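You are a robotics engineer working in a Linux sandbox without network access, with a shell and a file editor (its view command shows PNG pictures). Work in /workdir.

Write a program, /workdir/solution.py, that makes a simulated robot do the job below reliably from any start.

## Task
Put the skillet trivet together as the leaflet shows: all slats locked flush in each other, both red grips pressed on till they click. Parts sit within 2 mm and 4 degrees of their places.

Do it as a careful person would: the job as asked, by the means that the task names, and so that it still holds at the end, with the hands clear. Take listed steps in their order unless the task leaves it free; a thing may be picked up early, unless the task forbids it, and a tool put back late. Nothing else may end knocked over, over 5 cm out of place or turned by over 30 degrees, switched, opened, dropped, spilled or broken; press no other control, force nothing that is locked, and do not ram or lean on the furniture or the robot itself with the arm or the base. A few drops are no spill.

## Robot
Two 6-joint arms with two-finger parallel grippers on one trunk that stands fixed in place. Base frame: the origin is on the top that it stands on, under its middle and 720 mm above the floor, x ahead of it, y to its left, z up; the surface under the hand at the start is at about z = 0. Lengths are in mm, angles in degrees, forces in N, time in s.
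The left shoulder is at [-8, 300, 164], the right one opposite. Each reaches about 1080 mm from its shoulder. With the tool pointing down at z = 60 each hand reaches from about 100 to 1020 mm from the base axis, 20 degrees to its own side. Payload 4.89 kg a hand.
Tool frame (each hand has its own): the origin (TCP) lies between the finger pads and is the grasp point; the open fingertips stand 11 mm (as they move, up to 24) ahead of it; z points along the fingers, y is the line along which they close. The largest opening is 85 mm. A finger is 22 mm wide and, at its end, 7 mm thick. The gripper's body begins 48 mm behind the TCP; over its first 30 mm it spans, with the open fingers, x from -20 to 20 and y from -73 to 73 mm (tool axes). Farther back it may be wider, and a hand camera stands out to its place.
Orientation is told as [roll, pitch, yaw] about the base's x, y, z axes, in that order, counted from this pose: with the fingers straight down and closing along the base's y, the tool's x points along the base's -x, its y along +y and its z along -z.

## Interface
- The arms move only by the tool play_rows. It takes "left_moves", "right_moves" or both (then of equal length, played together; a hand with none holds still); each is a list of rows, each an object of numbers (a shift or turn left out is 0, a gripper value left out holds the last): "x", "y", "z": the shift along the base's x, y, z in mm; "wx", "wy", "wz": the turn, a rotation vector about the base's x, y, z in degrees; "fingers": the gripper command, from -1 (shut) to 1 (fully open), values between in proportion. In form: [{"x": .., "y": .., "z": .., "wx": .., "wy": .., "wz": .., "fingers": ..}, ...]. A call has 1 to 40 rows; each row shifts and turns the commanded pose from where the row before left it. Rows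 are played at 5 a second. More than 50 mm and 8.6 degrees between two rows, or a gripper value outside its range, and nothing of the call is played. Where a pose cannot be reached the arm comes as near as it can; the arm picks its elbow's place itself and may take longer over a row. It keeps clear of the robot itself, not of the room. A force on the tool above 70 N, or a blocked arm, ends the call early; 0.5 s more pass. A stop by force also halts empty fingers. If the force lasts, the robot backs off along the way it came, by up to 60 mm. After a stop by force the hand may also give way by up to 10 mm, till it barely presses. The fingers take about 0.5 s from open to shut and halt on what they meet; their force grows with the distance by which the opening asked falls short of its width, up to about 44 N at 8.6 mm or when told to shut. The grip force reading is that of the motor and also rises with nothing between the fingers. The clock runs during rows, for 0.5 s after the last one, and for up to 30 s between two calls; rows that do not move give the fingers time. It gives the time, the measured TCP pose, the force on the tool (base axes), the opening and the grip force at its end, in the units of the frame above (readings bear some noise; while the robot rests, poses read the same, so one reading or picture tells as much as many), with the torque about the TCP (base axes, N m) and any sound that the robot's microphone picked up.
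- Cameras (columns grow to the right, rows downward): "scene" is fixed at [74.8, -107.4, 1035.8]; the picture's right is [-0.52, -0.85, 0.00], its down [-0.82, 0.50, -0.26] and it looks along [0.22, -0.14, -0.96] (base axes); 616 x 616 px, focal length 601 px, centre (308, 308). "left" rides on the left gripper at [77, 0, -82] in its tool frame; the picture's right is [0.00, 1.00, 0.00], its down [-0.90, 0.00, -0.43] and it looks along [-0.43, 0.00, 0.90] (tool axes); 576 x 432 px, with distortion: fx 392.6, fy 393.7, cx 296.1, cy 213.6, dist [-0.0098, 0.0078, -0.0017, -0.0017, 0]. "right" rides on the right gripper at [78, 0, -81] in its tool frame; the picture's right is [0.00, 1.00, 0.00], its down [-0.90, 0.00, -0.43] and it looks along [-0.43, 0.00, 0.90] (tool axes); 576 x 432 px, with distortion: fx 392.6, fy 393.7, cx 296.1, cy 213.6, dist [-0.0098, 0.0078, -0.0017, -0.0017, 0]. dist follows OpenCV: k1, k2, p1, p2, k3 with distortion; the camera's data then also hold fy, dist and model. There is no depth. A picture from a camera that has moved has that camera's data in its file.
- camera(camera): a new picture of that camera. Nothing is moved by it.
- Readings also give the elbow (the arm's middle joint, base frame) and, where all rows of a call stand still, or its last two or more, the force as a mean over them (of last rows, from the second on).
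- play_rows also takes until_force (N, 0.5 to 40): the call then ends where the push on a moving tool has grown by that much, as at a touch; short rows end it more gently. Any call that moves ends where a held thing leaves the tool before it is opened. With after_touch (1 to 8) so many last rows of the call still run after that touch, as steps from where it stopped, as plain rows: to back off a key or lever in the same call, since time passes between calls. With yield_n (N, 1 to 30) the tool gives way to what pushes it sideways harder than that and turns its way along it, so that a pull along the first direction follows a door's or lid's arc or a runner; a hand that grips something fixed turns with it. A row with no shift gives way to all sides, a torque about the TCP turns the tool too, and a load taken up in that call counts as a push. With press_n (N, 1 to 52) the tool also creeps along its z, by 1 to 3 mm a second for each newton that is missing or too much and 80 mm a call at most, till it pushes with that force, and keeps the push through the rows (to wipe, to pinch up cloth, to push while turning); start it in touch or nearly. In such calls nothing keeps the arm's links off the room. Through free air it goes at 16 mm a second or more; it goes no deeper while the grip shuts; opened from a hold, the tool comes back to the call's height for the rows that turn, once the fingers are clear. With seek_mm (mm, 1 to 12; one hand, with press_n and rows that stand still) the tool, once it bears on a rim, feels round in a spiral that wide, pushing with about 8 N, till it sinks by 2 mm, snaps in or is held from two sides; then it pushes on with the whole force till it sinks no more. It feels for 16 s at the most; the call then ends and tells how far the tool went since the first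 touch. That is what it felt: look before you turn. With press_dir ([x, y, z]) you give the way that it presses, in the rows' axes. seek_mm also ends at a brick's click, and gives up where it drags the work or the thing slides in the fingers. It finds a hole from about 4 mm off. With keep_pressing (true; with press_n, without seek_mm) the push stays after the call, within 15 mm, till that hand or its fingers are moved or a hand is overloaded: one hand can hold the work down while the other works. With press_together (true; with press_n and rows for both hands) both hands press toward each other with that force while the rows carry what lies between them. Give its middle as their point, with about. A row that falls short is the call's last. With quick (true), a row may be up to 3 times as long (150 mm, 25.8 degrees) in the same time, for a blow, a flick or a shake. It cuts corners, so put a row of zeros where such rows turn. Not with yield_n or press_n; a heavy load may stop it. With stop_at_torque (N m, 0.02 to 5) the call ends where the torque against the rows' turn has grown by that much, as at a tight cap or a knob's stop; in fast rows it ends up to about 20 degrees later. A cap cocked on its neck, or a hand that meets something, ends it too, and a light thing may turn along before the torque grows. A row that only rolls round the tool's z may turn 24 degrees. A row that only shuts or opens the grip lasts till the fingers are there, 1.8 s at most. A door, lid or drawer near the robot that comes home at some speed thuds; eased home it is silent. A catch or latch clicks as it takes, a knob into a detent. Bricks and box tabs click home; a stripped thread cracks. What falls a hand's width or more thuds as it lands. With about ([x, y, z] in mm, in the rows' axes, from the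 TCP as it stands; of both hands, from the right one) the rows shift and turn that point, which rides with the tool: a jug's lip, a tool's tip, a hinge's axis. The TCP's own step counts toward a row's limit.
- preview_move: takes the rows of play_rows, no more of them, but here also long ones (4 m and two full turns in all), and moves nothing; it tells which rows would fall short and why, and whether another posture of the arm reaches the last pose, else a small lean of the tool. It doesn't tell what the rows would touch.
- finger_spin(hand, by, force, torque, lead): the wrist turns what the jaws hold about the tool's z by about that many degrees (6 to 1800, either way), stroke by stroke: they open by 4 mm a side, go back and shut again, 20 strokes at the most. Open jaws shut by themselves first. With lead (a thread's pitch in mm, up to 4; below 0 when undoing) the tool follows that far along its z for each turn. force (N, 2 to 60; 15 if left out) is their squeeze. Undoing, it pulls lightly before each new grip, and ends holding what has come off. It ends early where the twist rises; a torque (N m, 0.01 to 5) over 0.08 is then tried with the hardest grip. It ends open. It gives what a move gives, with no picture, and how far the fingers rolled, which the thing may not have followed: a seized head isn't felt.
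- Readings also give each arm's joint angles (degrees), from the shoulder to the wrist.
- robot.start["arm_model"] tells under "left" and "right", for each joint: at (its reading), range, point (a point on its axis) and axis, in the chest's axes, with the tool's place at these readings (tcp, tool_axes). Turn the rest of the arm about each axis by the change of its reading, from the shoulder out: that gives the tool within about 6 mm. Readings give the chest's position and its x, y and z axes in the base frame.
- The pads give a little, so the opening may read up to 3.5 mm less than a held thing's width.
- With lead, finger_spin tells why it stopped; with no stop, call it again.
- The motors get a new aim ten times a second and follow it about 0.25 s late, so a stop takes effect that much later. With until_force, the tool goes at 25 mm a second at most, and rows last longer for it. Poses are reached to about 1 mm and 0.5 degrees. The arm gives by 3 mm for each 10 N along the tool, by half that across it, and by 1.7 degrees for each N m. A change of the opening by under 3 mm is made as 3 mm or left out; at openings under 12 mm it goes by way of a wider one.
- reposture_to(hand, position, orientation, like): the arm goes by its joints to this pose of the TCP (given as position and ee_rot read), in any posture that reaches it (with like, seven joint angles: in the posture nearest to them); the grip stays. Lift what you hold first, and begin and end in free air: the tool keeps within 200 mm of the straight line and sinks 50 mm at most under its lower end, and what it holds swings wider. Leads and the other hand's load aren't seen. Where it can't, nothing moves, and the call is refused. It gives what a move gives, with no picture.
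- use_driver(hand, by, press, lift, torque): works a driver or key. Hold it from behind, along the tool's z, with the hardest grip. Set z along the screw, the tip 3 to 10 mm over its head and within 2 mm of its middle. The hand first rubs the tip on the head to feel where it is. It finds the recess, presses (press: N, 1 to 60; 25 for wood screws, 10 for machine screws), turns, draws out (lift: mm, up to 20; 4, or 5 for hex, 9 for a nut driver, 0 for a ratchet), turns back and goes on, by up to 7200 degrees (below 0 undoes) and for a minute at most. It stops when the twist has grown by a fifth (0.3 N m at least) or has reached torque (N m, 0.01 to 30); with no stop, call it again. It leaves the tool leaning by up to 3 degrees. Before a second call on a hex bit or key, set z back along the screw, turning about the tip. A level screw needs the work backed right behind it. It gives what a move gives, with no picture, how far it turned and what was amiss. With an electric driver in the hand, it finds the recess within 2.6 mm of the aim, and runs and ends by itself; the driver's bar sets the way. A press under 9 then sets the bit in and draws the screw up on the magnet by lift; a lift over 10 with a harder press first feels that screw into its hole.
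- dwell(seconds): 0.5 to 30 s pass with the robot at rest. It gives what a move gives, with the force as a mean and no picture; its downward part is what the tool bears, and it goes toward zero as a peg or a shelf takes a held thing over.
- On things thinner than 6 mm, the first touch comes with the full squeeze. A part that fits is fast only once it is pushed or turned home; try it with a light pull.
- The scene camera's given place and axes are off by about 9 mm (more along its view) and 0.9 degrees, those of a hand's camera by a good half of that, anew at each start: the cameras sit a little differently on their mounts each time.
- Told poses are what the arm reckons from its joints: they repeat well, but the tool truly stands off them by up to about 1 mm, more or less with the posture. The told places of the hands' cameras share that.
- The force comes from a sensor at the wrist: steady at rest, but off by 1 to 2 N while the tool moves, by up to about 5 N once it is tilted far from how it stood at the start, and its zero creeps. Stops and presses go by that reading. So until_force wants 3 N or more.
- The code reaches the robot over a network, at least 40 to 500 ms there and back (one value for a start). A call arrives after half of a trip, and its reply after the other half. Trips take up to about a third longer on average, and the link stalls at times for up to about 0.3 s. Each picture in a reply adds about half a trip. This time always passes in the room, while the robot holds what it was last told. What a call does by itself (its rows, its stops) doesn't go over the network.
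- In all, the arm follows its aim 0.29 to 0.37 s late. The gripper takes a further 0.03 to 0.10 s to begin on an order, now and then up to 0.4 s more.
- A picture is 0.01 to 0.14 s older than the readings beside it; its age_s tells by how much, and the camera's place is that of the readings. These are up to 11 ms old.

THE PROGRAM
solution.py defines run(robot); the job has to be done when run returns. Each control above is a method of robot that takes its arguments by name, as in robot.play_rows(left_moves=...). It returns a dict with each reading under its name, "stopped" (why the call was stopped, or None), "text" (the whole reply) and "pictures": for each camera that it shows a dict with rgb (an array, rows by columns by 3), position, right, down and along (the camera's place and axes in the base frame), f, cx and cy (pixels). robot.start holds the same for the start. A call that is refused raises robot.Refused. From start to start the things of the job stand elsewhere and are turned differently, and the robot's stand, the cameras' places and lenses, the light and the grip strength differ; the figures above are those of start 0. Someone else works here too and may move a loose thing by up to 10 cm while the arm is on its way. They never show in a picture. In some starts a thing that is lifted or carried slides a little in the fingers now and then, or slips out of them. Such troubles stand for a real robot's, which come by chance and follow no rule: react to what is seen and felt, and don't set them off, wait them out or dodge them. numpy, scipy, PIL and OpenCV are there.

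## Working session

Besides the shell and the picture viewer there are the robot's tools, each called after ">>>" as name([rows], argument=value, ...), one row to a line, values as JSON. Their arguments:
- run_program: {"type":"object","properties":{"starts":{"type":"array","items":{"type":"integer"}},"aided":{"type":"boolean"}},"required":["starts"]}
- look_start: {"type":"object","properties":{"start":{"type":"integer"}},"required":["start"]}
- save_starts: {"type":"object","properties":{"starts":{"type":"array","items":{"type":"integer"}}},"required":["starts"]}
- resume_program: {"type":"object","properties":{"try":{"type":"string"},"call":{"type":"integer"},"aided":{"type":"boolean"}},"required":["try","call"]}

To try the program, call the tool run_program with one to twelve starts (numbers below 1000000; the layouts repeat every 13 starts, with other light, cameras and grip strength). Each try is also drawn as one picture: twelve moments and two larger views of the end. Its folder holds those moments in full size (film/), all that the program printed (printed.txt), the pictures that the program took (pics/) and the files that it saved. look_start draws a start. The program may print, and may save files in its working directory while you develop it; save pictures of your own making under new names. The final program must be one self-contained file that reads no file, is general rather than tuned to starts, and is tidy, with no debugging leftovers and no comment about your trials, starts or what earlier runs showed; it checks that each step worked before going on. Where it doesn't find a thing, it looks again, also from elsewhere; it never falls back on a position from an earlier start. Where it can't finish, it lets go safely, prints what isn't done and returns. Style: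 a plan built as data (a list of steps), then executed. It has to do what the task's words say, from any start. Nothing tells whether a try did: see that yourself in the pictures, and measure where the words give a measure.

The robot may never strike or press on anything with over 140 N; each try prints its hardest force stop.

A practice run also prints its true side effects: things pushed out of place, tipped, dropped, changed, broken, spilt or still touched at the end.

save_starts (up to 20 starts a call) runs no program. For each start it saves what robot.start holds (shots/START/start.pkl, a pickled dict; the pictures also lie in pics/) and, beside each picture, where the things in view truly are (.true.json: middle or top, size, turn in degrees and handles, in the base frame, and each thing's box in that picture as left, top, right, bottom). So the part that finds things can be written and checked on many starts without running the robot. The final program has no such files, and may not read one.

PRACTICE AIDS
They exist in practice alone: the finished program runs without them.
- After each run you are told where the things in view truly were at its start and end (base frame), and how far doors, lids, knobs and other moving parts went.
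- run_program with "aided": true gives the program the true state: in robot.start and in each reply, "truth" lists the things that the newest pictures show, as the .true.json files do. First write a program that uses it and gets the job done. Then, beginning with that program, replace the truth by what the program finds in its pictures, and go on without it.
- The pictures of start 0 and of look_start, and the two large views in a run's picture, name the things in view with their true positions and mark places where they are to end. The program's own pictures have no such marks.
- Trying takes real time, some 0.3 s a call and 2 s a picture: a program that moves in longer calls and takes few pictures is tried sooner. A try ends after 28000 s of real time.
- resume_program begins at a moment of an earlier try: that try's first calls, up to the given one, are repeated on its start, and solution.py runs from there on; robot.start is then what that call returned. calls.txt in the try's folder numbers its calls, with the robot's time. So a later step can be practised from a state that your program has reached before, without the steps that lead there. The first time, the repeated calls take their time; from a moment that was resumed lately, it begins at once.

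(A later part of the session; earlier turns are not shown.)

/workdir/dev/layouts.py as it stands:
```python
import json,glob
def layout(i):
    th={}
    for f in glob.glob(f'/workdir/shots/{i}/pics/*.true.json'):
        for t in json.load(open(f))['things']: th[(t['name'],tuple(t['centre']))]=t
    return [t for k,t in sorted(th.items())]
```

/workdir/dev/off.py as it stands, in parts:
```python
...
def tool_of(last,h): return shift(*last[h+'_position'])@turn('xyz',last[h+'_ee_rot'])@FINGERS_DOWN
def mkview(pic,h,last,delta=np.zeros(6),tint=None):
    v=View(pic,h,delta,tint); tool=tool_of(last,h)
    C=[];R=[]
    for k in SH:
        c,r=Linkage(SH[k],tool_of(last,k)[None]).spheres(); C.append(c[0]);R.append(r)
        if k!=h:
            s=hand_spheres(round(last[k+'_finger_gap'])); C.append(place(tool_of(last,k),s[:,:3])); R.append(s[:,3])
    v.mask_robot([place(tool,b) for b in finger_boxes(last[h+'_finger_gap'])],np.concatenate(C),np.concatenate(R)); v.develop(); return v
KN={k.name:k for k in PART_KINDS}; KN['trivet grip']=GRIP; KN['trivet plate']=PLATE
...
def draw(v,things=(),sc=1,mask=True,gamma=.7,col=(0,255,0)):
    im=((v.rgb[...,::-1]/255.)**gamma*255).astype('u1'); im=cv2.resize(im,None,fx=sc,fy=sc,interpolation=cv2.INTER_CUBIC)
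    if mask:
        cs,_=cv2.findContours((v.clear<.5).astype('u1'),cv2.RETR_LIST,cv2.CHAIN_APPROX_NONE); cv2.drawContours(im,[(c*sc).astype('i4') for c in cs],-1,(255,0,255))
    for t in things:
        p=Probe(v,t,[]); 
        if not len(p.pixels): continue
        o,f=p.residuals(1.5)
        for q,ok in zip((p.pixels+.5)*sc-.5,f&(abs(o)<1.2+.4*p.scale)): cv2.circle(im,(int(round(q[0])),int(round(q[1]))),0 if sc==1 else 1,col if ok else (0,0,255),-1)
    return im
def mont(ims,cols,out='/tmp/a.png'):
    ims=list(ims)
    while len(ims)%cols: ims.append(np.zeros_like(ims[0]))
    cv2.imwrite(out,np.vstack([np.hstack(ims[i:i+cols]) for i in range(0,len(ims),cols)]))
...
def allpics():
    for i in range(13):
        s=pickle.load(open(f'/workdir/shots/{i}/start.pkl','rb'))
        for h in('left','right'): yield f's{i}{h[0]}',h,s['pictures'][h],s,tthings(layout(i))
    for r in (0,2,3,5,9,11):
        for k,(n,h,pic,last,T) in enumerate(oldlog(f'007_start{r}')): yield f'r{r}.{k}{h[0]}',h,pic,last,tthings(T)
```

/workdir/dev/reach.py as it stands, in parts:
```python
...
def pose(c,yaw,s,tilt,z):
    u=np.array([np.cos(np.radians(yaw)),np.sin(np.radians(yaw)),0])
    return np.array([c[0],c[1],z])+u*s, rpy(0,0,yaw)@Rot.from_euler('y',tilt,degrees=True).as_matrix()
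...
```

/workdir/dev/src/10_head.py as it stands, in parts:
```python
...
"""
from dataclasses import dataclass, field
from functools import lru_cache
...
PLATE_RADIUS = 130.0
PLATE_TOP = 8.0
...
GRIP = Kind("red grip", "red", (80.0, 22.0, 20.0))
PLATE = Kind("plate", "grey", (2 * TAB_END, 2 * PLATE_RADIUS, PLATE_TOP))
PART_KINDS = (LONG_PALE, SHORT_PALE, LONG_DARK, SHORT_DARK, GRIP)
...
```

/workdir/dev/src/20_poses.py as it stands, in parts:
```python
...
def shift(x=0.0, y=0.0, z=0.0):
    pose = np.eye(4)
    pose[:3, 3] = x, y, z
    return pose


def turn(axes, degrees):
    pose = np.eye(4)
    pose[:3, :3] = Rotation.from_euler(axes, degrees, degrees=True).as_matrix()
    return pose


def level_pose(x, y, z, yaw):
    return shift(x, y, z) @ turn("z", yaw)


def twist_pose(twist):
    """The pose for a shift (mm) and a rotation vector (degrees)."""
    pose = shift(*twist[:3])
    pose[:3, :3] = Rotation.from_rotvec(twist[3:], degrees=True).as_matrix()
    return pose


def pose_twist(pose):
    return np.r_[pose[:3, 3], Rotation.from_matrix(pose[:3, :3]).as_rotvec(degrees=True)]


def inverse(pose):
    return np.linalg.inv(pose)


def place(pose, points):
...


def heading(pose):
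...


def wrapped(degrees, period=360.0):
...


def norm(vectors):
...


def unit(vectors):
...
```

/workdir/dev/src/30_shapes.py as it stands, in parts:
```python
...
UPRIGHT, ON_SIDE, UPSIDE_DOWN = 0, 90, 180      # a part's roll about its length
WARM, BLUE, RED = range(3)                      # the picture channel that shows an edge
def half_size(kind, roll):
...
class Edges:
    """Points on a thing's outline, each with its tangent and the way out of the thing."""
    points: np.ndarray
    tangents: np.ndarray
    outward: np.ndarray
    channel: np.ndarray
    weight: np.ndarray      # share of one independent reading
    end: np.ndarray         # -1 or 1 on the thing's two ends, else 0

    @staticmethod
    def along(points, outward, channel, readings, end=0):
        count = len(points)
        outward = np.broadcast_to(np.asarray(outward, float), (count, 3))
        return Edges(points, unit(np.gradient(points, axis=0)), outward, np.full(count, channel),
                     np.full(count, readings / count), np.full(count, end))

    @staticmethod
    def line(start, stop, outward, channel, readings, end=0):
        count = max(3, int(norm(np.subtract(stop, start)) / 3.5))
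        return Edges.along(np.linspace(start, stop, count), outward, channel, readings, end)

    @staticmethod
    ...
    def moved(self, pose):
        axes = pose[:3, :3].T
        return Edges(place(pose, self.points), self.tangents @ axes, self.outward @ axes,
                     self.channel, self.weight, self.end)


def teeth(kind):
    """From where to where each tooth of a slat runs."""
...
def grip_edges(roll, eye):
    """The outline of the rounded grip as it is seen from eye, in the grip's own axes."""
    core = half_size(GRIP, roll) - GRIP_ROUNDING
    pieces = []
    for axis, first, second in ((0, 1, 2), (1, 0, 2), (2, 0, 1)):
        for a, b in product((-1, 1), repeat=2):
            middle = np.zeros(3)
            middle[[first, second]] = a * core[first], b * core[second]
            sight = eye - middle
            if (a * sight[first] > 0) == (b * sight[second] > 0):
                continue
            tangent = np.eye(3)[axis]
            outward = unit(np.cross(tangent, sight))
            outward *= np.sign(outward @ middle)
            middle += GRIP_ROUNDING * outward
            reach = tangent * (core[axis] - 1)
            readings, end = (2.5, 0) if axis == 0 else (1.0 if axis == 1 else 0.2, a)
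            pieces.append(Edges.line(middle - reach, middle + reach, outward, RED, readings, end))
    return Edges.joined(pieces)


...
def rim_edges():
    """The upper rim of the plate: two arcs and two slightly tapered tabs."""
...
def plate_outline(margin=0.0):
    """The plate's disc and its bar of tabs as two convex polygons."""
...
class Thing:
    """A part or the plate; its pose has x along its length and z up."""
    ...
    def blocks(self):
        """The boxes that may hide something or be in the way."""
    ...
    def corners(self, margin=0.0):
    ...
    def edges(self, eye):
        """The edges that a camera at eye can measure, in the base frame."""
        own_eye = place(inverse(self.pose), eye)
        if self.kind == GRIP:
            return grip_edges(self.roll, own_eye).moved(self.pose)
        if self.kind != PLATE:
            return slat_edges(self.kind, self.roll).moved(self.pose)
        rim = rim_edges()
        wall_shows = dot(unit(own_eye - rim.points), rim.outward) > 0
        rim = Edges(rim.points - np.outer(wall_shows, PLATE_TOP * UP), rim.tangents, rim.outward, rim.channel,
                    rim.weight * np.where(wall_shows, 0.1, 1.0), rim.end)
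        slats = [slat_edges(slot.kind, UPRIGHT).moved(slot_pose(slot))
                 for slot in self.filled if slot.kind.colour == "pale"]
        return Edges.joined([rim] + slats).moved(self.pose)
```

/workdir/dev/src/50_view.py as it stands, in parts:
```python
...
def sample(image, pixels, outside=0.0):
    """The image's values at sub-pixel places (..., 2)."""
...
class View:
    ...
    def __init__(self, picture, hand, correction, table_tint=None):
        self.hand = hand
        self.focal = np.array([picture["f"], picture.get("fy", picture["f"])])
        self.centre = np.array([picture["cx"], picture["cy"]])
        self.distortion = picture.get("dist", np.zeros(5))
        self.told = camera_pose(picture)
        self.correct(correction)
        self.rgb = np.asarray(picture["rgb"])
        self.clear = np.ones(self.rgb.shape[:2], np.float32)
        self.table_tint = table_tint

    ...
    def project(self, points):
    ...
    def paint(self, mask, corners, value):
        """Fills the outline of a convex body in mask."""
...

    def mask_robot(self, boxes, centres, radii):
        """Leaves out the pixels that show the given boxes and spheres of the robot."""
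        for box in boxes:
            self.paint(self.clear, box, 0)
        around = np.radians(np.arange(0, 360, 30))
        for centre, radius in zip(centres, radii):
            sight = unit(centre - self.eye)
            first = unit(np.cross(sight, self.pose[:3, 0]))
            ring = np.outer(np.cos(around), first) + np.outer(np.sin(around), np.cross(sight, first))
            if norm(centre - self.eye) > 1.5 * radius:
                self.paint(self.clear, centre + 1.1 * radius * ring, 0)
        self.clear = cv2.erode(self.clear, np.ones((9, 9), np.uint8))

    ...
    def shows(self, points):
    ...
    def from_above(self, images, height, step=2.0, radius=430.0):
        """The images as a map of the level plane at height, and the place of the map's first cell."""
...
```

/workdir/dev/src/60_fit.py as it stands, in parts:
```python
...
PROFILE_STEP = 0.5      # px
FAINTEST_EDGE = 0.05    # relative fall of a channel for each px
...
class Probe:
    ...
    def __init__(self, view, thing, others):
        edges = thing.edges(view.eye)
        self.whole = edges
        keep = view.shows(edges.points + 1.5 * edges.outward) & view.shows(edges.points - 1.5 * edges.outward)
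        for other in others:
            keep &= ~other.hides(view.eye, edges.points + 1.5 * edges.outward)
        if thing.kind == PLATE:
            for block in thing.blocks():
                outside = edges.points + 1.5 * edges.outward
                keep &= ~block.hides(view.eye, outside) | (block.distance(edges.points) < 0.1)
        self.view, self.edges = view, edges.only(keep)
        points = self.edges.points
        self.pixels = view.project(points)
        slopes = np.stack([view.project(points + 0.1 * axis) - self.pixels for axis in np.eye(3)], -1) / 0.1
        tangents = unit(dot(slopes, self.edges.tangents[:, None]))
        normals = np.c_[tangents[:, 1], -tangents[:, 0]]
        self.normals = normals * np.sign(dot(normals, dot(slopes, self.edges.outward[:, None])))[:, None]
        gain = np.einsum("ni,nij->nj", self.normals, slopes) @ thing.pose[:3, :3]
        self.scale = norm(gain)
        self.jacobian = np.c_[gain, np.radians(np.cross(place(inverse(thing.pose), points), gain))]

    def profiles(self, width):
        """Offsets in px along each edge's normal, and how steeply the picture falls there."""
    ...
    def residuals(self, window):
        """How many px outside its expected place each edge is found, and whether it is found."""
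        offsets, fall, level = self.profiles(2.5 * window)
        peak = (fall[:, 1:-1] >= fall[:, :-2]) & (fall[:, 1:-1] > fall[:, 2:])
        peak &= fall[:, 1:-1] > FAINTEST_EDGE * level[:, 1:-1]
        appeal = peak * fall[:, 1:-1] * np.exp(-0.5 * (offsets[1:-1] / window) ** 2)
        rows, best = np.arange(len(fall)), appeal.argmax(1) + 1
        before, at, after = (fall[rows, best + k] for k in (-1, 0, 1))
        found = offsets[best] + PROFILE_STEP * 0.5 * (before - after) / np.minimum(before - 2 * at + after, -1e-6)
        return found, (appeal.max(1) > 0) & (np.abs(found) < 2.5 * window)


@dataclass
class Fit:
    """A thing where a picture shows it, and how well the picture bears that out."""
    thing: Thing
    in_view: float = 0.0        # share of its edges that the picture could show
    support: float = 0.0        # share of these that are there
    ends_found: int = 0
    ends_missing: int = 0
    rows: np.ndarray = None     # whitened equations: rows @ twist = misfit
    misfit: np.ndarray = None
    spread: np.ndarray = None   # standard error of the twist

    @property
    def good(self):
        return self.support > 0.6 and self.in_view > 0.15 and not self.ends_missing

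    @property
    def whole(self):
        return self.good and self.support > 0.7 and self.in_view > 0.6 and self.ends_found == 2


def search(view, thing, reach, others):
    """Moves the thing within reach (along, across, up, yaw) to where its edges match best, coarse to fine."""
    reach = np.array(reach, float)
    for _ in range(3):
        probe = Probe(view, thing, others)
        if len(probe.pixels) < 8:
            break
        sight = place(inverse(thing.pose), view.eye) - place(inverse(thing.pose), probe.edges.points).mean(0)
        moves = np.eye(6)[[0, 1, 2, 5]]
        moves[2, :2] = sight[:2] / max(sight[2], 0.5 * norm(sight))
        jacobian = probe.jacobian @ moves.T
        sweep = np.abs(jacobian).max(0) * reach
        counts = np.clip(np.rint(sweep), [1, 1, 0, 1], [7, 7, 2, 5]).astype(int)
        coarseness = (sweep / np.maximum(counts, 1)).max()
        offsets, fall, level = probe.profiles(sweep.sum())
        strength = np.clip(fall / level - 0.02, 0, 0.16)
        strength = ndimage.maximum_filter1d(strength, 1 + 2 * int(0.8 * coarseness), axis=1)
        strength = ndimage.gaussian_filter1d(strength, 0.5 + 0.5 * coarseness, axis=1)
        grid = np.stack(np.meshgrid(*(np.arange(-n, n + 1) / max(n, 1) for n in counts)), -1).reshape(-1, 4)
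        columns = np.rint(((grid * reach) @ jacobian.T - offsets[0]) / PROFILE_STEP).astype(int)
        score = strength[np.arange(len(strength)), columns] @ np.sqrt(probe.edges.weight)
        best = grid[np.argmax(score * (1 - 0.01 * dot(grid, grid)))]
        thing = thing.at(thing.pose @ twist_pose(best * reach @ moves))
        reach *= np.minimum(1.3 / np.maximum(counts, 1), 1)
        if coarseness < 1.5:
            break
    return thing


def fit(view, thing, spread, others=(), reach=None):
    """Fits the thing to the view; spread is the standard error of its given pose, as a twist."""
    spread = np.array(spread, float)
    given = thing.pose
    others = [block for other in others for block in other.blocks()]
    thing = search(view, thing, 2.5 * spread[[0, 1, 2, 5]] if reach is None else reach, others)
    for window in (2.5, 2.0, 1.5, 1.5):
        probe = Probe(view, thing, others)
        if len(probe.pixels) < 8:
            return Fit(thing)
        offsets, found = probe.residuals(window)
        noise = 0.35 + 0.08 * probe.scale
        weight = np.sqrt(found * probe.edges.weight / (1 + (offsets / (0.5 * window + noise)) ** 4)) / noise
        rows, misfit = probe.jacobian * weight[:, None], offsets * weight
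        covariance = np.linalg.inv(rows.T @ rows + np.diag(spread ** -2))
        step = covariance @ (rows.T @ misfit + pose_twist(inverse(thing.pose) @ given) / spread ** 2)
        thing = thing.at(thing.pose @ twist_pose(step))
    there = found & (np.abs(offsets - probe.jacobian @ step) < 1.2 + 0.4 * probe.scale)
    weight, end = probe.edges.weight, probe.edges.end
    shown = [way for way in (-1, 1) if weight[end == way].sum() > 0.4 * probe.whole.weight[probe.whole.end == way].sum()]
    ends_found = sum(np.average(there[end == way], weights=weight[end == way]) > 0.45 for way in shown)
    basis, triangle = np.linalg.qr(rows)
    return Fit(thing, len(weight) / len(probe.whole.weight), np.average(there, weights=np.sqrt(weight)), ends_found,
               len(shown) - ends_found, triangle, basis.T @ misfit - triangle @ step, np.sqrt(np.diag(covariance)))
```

View /tmp/b.png

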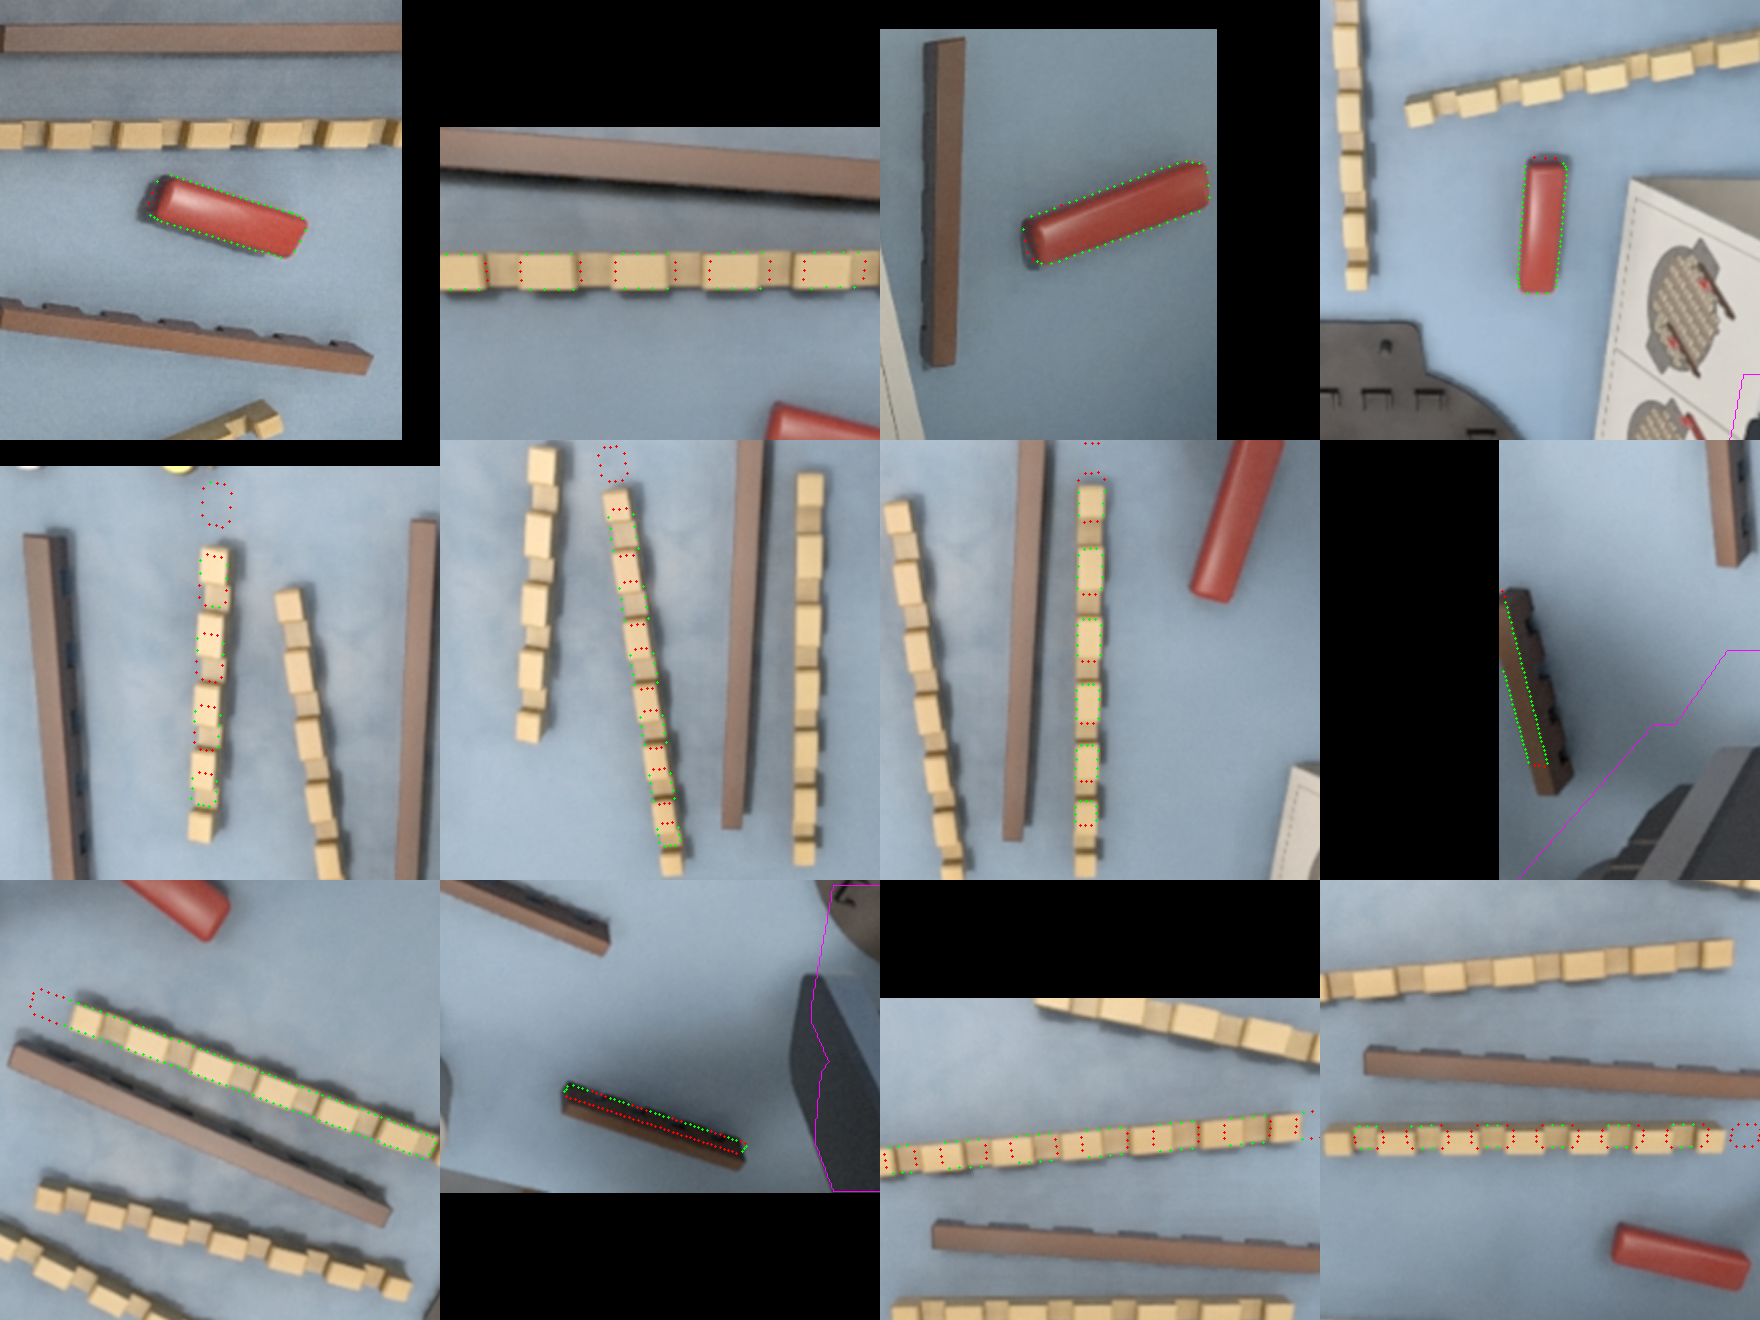

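View /tmp/a.png

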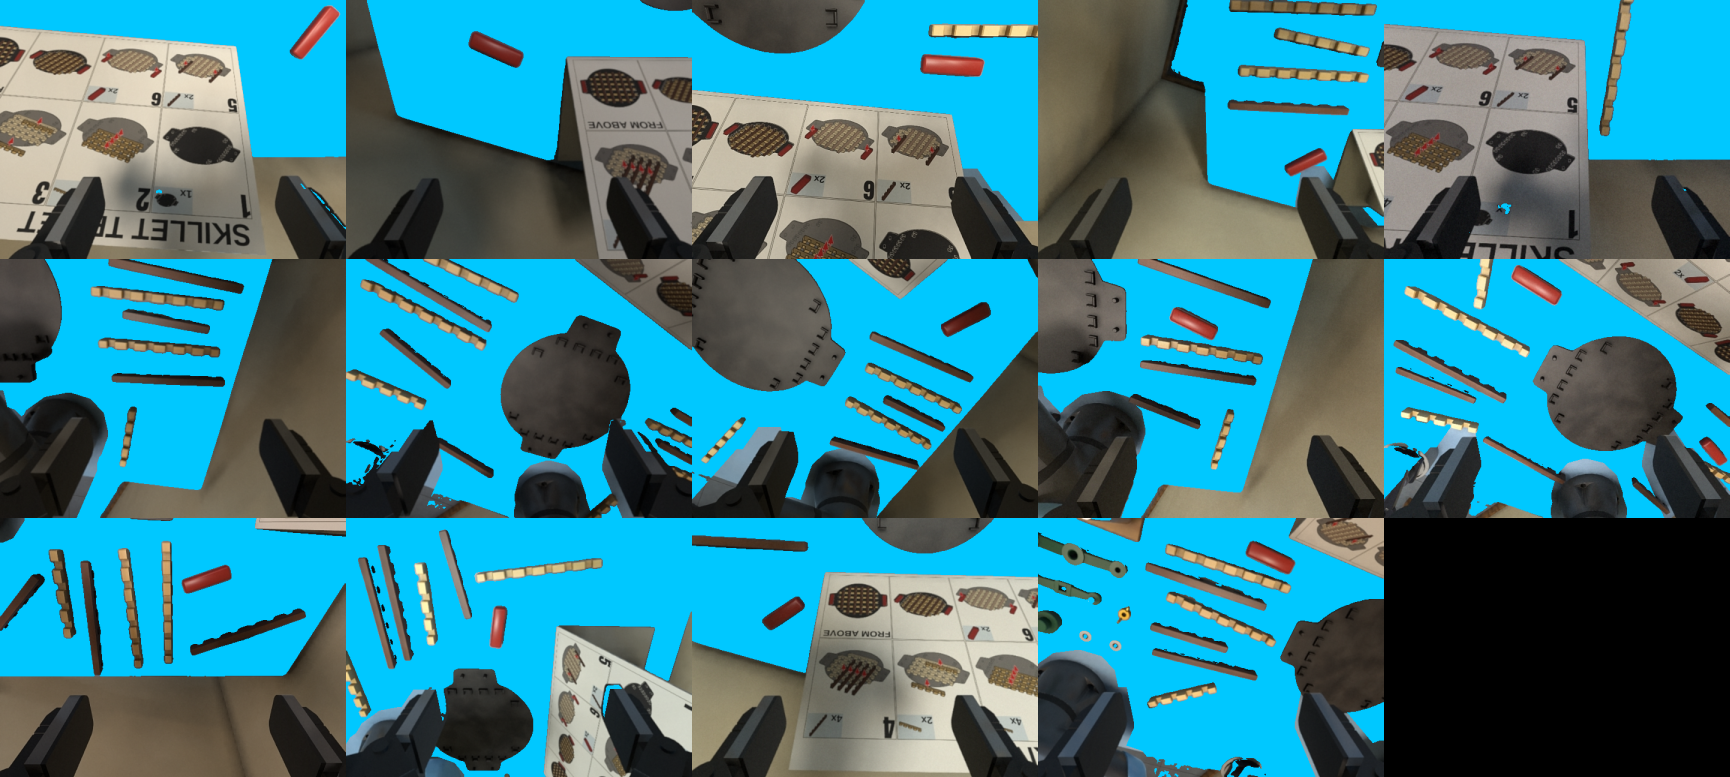

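```bash
cd /workdir; python3 - <<'E'
s=open('dev/src/30_shapes.py').read()
s=s.replace('''    end: np.ndarray         # -1 or 1 on the thing's two ends, else 0
''','''    end: np.ndarray         # -1 or 1 on the thing's two ends, else 0
    slack: np.ndarray       # mm by which shadows may blur the edge
''')
s=s.replace("def along(points, outward, channel, readings, end=0):","def along(points, outward, channel, readings, end=0, slack=0.0):")
s=s.replace("np.full(count, readings / count), np.full(count, end))","np.full(count, readings / count), np.full(count, end), np.full(count, slack))")
s=s.replace("def line(start, stop, outward, channel, readings, end=0):","def line(start, stop, outward, *rest):")
s=s.replace("outward, channel, readings, end)\n","outward, *rest)\n")
s=s.replace('''        return Edges(place(pose, self.points), self.tangents @ axes, self.outward @ axes,
                     self.channel, self.weight, self.end)''','''        return replace(self, points=place(pose, self.points), tangents=self.tangents @ axes, outward=self.outward @ axes)''')
s=s.replace("            pieces.append(Edges.line(middle - reach, middle + reach, outward, RED, readings, end))",
"            slack = 0.0 if axis != 2 and middle[2] > 0 else 3.0\n            pieces.append(Edges.line(middle - reach, middle + reach, outward, RED, readings, end, slack))")
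s=s.replace('''        rim = Edges(rim.points - np.outer(wall_shows, PLATE_TOP * UP), rim.tangents, rim.outward, rim.channel,
                    rim.weight * np.where(wall_shows, 0.1, 1.0), rim.end)''','''        rim = replace(rim, points=rim.points - np.outer(wall_shows, PLATE_TOP * UP), slack=1.5 * wall_shows)''')
open('dev/src/30_shapes.py','w').write(s)
s=open('dev/src/10_head.py').read().replace("dataclass, field","dataclass, field, replace"); open('dev/src/10_head.py','w').write(s)
s=open('dev/src/60_fit.py').read()
a=s.index("        offsets, fall, level = self.profiles(2.5 * window)"); b=s.index("@dataclass\nclass Fit")
s=s[:a]+'''        window = window + 0.6 * self.slack
        offsets, fall, level = self.profiles(2.5 * window.max())
        peak = (fall[:, 1:-1] >= fall[:, :-2]) & (fall[:, 1:-1] > fall[:, 2:])
        peak &= fall[:, 1:-1] > FAINTEST_EDGE * level[:, 1:-1]
        appeal = peak * fall[:, 1:-1] * np.exp(-0.5 * (offsets[1:-1] / window[:, None]) ** 2)
        rows, best = np.arange(len(fall)), appeal.argmax(1) + 1
        before, at, after = (fall[rows, best + k] for k in (-1, 0, 1))
        found = offsets[best] + PROFILE_STEP * 0.5 * (before - after) / np.minimum(before - 2 * at + after, -1e-6)
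        return found, (appeal.max(1) > 0) & (np.abs(found) < 2.5 * window)


'''+s[b:]
s=s.replace("        self.scale = norm(gain)\n","        self.scale = norm(gain)\n        self.slack = self.edges.slack * self.scale\n")
s=s.replace("noise = 0.35 + 0.08 * probe.scale","noise = 0.35 + 0.08 * probe.scale + probe.slack")
s=s.replace("< 1.2 + 0.4 * probe.scale)","< 1.2 + 0.4 * probe.scale + 1.5 * probe.slack)")
s=s.replace("@ np.sqrt(probe.edges.weight)\n","@ (np.sqrt(probe.edges.weight) / (1 + probe.edges.slack))\n")
s=s.replace("    ends_missing: int = 0\n","    ends_missing: int = 0\n    evidence: float = 0.0       # edges that are there, less those that aren't\n")
s=s.replace("               len(shown) - ends_found, triangle, basis.T @ misfit - triangle @ step, np.sqrt(np.diag(covariance)))",
"               len(shown) - ends_found, np.sqrt(weight) @ (there - 0.6),\n               triangle, basis.T @ misfit - triangle @ step, np.sqrt(np.diag(covariance)))")
open('dev/src/60_fit.py','w').write(s)
s=open('dev/src/50_view.py').read()
s=s.replace("def mask_robot(self, boxes, centres, radii):","def mask_robot(self, boxes, centres, radii, margin):")
s=s.replace("show the given boxes and spheres of the robot.\"\"\"\n","show the given boxes and spheres of the robot, and margin px more.\"\"\"\n        self.clear = np.ones(self.rgb.shape[:2], np.float32)\n")
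s=s.replace("np.ones((9, 9), np.uint8))","np.ones((2 * margin + 1, 2 * margin + 1), np.uint8))")
s=s.replace("        self.clear = np.ones(self.rgb.shape[:2], np.float32)\n        self.table_tint = table_tint","        self.table_tint = table_tint")
open('dev/src/50_view.py','w').write(s)
s=open('dev/off.py').read().replace("tint=None):","tint=None,margin=5):").replace("np.concatenate(R));","np.concatenate(R),margin);").replace("1.2+.4*p.scale","1.2+.4*p.scale+1.5*p.slack"); open('dev/off.py','w').write(s)
E
cat > dev/src/65_find.py <<'E'
# ---------------------------------------------------------------- finding things in a picture

MAP_STEP = 2.0      # mm for each cell of a picture's map


@dataclass
class Streak:
    """A thin, warm-coloured stretch in a picture: perhaps a part, or some of one."""
    start: np.ndarray
    stop: np.ndarray

    @property
    def length(self):
        return norm(self.stop - self.start)

    def points(self, across=0.0):
        aside = np.cross(UP, unit(self.stop - self.start))
        return np.linspace(self.start, self.stop, 12) + across * aside


def colour_at(view, points):
    """The colour class of the part that these points lie on, or None."""
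    pixels = view.project(points[view.shows(points)])
    if len(pixels) < 2 or np.median(sample(view.warmth, pixels)) < 0.4:
        return None
    yellow = np.median(sample(view.yellow, pixels))
    return "red" if yellow < -0.13 else "dark" if yellow < 0.068 else "pale"


def colour_of(view, thing):
    along = np.linspace(-25, 25, 7) if thing.kind == GRIP else np.mean(teeth(thing.kind), axis=1)
    return colour_at(view, place(thing.pose, np.c_[along, 0 * along, 0 * along + thing.half[2]]))


def longest_run(points):
    """The best straight, unbroken band among points (n, 2): its two ends, and the points that are left."""
    angles = np.radians(np.arange(0, 180, 1.5))
    offsets = (points - points.mean(0)) @ np.array([-np.sin(angles), np.cos(angles)])
    bins = np.rint((offsets - offsets.min()) / MAP_STEP).astype(int)
    counts = np.array([np.bincount(column, minlength=bins.max() + 1) for column in bins.T], float)
    counts = ndimage.gaussian_filter1d(counts, 3.0, axis=1, mode="constant")
    angle, offset = np.unravel_index(counts.argmax(), counts.shape)
    aside = np.abs(bins[:, angle] - offset) * MAP_STEP
    along = points @ [np.cos(angles[angle]), np.sin(angles[angle])]
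    order = np.sort(along[aside < 9])
    run = max(np.split(order, np.flatnonzero(np.diff(order) > 15) + 1), key=len)
    taken = (aside < 17) & (along >= run[0] - 3) & (along <= run[-1] + 3)
    middle = points[taken].mean(0)
    way = np.linalg.svd(points[taken] - middle, full_matrices=False)[2][0]
    extent = (points[taken] - middle) @ way
    return middle + way * extent.min(), middle + way * extent.max(), points[~taken]


def find_streaks(view, height, known):
    """The streaks at about that height which the known things don't account for."""
    free = view.clear.copy()
    for thing in known:
        for block in thing.blocks():
            view.paint(free, block.corners(2.0), 0)
    (warmth, free), origin = view.from_above([view.warmth * view.clear, free], height, MAP_STEP)
    thin = cv2.morphologyEx(warmth, cv2.MORPH_TOPHAT, cv2.getStructuringElement(cv2.MORPH_ELLIPSE, (23, 23)))
    mask = ndimage.binary_opening((thin > 0.22) & (warmth > 0.45) & (free > 0.5), np.ones((3, 3)))
    labels, count = ndimage.label(mask)
    streaks = []
    for label in range(1, count + 1):
        points = origin + MAP_STEP * np.argwhere(labels == label)
        for _ in range(6):
            if len(points) < 40:
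                break
            start, stop, points = longest_run(points)
            streaks.append(Streak(np.r_[start, height], np.r_[stop, height]))
    return [streak for streak in streaks if streak.length > 28]


def on_table(view, streak):
    """Whether the table shows beside the streak on both sides."""
    return all(np.max([sample(view.table, view.project(streak.points(way * across))) for across in (14, 20, 28)],
                      axis=0).mean() > 0.4 for way in (-1, 1))


def identify(view, streak, others, spread, floor=0.0):
    """The best fit of a whole part that lies on floor along the streak, or None."""
    way = streak.stop - streak.start
    yaw = np.degrees(np.arctan2(way[1], way[0]))
    fits = []
    for roll, flip in ((UPRIGHT, 0), (ON_SIDE, 0), (ON_SIDE, 180), (UPSIDE_DOWN, 0)):
        for kind in PART_KINDS:
            excess = streak.length - kind.size[0]
            if not -22 < excess < 40 or (kind == GRIP and roll != UPRIGHT):
                continue
            half = half_size(kind, roll)
            middle = (streak.start + streak.stop) / 2
            middle += (view.eye - middle) * (floor + 2 * half[2] - middle[2]) / (view.eye[2] - middle[2])
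            thing = Thing(kind, level_pose(*middle[:2], floor + half[2], yaw + flip), roll)
            if (colour_of(view, thing) == "red") != (kind == GRIP):
                continue
            result = fit(view, thing, np.r_[8, 8, spread, 4], others,
                         reach=(8 + abs(excess) / 2, 12, 2.5 * spread[0], 300 / kind.size[0] + 1))
            if result.whole and colour_of(view, result.thing) == kind.colour:
                fits.append(result)
        if any(result.support > 0.85 for result in fits if result.thing.roll == UPRIGHT):
            break
    return max(fits, key=lambda result: result.evidence, default=None)


def find_plate(view, plate, others, spread):
    """Looks for the plate's round rim anywhere in the view, then for its tabs."""
    (table, clear), origin = view.from_above([view.table, view.clear], PLATE_TOP, MAP_STEP)
    slope = np.stack(np.gradient(cv2.GaussianBlur(table, (0, 0), 2.5)), -1)
    border = (table > 0.5) & ~ndimage.binary_erosion(table > 0.5) & ndimage.binary_erosion(clear > 0.5, iterations=5)
    radius = PLATE_RADIUS / MAP_STEP
    pad = int(radius) + 1
    centres = np.rint(np.argwhere(border) - radius * unit(slope[border])).astype(int) + pad
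    votes = np.zeros(np.add(table.shape, 2 * pad), np.float32)
    np.add.at(votes, tuple(centres.T), 1)
    votes = cv2.GaussianBlur(votes, (0, 0), 2.5)
    middle = origin + MAP_STEP * (np.array(np.unravel_index(votes.argmax(), votes.shape)) - pad)

    angles = np.radians(np.arange(360))
    ring = np.stack([np.c_[middle + r * np.c_[np.cos(angles), np.sin(angles)], 0 * angles + PLATE_TOP]
                     for r in (140, 146, 152)])
    covered = (view.shows(ring) * (1 - 2 * sample(view.table, view.project(ring)))).mean(0)
    tabs = ndimage.uniform_filter1d(covered, 37, mode="wrap").reshape(2, 180).sum(0)
    yaw = heading(plate.pose) + wrapped(tabs.argmax() - heading(plate.pose), 180)
    result = fit(view, plate.at(level_pose(*middle, PLATE_TOP / 2, yaw)), np.r_[6, 6, spread, 5], others,
                 reach=(8, 8, 2.5 * spread[0], 7))
    dark = np.median(sample(view.table, view.project(place(result.thing.pose, 0.9 * plate_outline()[0])))) < 0.5
    return result if result.good and result.in_view > 0.35 and result.ends_found and dark else None
E
cat > dev/src/70_track.py <<'E'
# ---------------------------------------------------------------- where things are, and how the cameras sit

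HANDS = ("left", "right")
MOUNT_SPREAD = np.array([6.0, 6.0, 8.0, 0.9, 0.9, 0.9])       # of a camera on its mount
POSTURE_SPREAD = np.array([0.35, 0.35, 0.35, 0.06, 0.06, 0.06])   # of the hand, anew in each posture
MODEL_SPREAD = np.array([0.15, 0.15, 0.3, 0.05, 0.05, 0.06])      # of a fit beyond its own noise
ANYWHERE = (100.0, 100.0, 30.0)
SURPRISE = 45.0


class Tracker:
    """A Kalman filter over both cameras' mounts, the error of the newest view, and (x, y, yaw) of each thing."""

    VIEW = slice(12, 18)

    def __init__(self):
        self.state = np.zeros(18)
        self.covariance = np.diag(np.r_[MOUNT_SPREAD, MOUNT_SPREAD, POSTURE_SPREAD] ** 2)
        self.cells = {}

    @staticmethod
    def mount(hand):
        return slice(6 * HANDS.index(hand), 6 * HANDS.index(hand) + 6)

    def correction(self, hand):
        return self.state[self.mount(hand)].copy()

    def mount_spread(self, hand):
        return np.sqrt(np.diag(self.covariance)[self.mount(hand)])

    def forget(self, cells, spread):
        self.covariance[cells, :] = 0
        self.covariance[:, cells] = 0
        self.covariance[cells, cells] = np.diag(np.square(spread))

    def new_view(self):
        self.state[self.VIEW] = 0
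        self.forget(self.VIEW, POSTURE_SPREAD)

    def put(self, thing, spread=ANYWHERE):
        """Starts the thing's track anew from its present pose."""
        if thing not in self.cells:
            self.cells[thing] = slice(len(self.state), len(self.state) + 3)
            self.state, self.covariance = np.pad(self.state, (0, 3)), np.pad(self.covariance, (0, 3))
        self.state[self.cells[thing]] = *thing.middle[:2], heading(thing.pose)
        self.forget(self.cells[thing], spread)

    def drop(self, thing):
        self.cells.pop(thing, None)

    @staticmethod
    def pose_for(thing, cells):
        x, y, yaw = cells
        return level_pose(x, y, thing.middle[2], yaw - heading(thing.pose)) @ shift(*-thing.middle) @ thing.pose

    def expected(self, view, thing, seen_pose):
        """The twist from seen_pose to where the view should show the thing, and its slopes by the state."""
        flip = turn("z", 180 if abs(wrapped(heading(seen_pose) - heading(thing.pose))) > 90 else 0)
        front = inverse(seen_pose) @ view.pose
        mount, cells = self.mount(view.hand), self.cells[thing]

        def twist(values):
            camera = view.told @ twist_pose(values[:6])
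            return pose_twist(front @ inverse(camera) @ self.pose_for(thing, values[6:]) @ flip)

        values = np.r_[self.state[mount] + self.state[self.VIEW], self.state[cells]]
        now = twist(values)
        local = np.array([twist(values + 0.01 * axis) - now for axis in np.eye(9)]).T / 0.01
        slopes = np.zeros((6, len(self.state)))
        slopes[:, mount], slopes[:, self.VIEW], slopes[:, cells] = local[:, :6], local[:, :6], local[:, 6:]
        return now, slopes

    def predict(self, view, thing):
        """The thing as the view should show it, and the standard error of that."""
        twist, slopes = self.expected(view, thing, thing.pose)
        spread = np.sqrt(np.diag(slopes @ self.covariance @ slopes.T) + MODEL_SPREAD ** 2)
        return thing.at(thing.pose @ twist_pose(twist)), spread

    def innovation(self, view, thing, result):
        twist, slopes = self.expected(view, thing, result.thing.pose)
        rows, model = result.rows @ slopes, result.rows * MODEL_SPREAD
        return result.misfit - result.rows @ twist, rows, rows @ self.covariance @ rows.T + model @ model.T + np.eye(6)

    def surprise(self, view, thing, result):
        misfit, _, covariance = self.innovation(view, thing, result)
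        return misfit @ np.linalg.solve(covariance, misfit)

    def update(self, view, thing, result):
        """Takes a fit in; a thing that isn't where it should be counts as moved."""
        if self.surprise(view, thing, result) > SURPRISE:
            self.put(thing)
            if self.surprise(view, thing, result) > SURPRISE:
                return
        misfit, rows, covariance = self.innovation(view, thing, result)
        gain = np.linalg.solve(covariance, rows @ self.covariance).T
        self.state += gain @ misfit
        self.covariance -= gain @ covariance @ gain.T
        self.covariance = (self.covariance + self.covariance.T) / 2
        for other, cells in self.cells.items():
            other.pose = self.pose_for(other, self.state[cells])
E
cat > /tmp/t4.py <<'E'
exec(open('/workdir/dev/off.py').read())
tot=dict(found=0,miss=0,false=0,pl=0,plmiss=0); bad=[]; t0=time.time(); n_=0
def crop(v,things,c): c=(v.project(c)*2).astype(int).clip(0,[1151,863]); return np.pad(draw(v,things,2),((220,220),(220,220),(0,0)))[c[1]:c[1]+440,c[0]:c[0]+440]
for n,h,pic,last,T in allpics():
    v=mkview(pic,h,last,margin=20); n_+=1
    sp=np.array([7,.8,.8]); F=[]; hints=0
    for s in find_streaks(v,20.,[]):
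        f=identify(v,s,[],sp)
        if f: F.append(f)
        elif on_table(v,s): hints+=1
    p=find_plate(v,Thing(PLATE,shift()),[],sp)
    if p: F.append(p)
    for f in F:
        m=[t for t in T if t.kind==f.thing.kind and norm((t.middle-f.thing.middle)[:2])<32 and abs(wrapped(heading(t.pose)-heading(f.thing.pose),180))<4]
        if m and f.thing.roll==0: tot['pl' if f is p else 'found']+=1
        else: tot['false']+=1; print('FALSE',n,f.thing.kind.name,f.thing.roll,f.thing.middle,f.support,f.in_view); bad.append(crop(v,[f.thing],f.thing.middle))
    for t in T:
        if (v.shows(t.corners(8)).all() if t.kind!=PLATE else v.shows(rim_edges().moved(t.pose).points).mean()>.55) and not any(f.thing.kind==t.kind and norm((t.middle-f.thing.middle)[:2])<32 for f in F):
            tot['plmiss' if t.kind==PLATE else 'miss']+=1; print('MISS',n,t.kind.name,t.middle,np.degrees(np.arctan2(norm((t.middle-v.eye)[:2]),v.eye[2])).round()); bad.append(crop(v,[],t.middle))
print(tot,(time.time()-t0)/n_)
if bad: mont(bad[:12],4,'/tmp/b.png')
E
export OMP_NUM_THREADS=1 OPENBLAS_NUM_THREADS=1; python3 /tmp/t4.py
```

```text
FALSE s0r red grip 0 [ 787.82 -401.73    8.47] 0.8605718629412642 1.0
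FALSE s5r red grip 0 [ 786.98 -371.57    7.74] 0.963085832065681 1.0
MISS r0.3r short dark slat [ 326. -604.   11.] 11.0
FALSE r2.1l long pale slat 180 [418.31 176.36  12.21] 1.0 1.0
FALSE r3.4r short dark slat 90 [ 144.37 -552.3     7.76] 0.7328583930918176 0.9313725490196079
FALSE r3.5r red grip 0 [ 682.01 -395.57    6.97] 0.9126925158185888 1.0
FALSE r5.5r red grip 0 [ 742.22 -408.64    7.38] 0.8825522239124253 1.0
FALSE r9.1l short pale slat 180 [369.21  -8.2    3.97] 1.0 1.0
MISS r9.6r red grip [ 501. -607.   10.] 42.0
MISS r9.8r long dark slat [147. -69.  11.] 38.0
MISS r9.8r long dark slat [110. -88.  11.] 40.0
FALSE r11.2l long pale slat 180 [323.47 170.74  10.95] 1.0 1.0
{'found': 228, 'miss': 4, 'false': 8, 'pl': 34, 'plmiss': 0} 0.437585888682185
```

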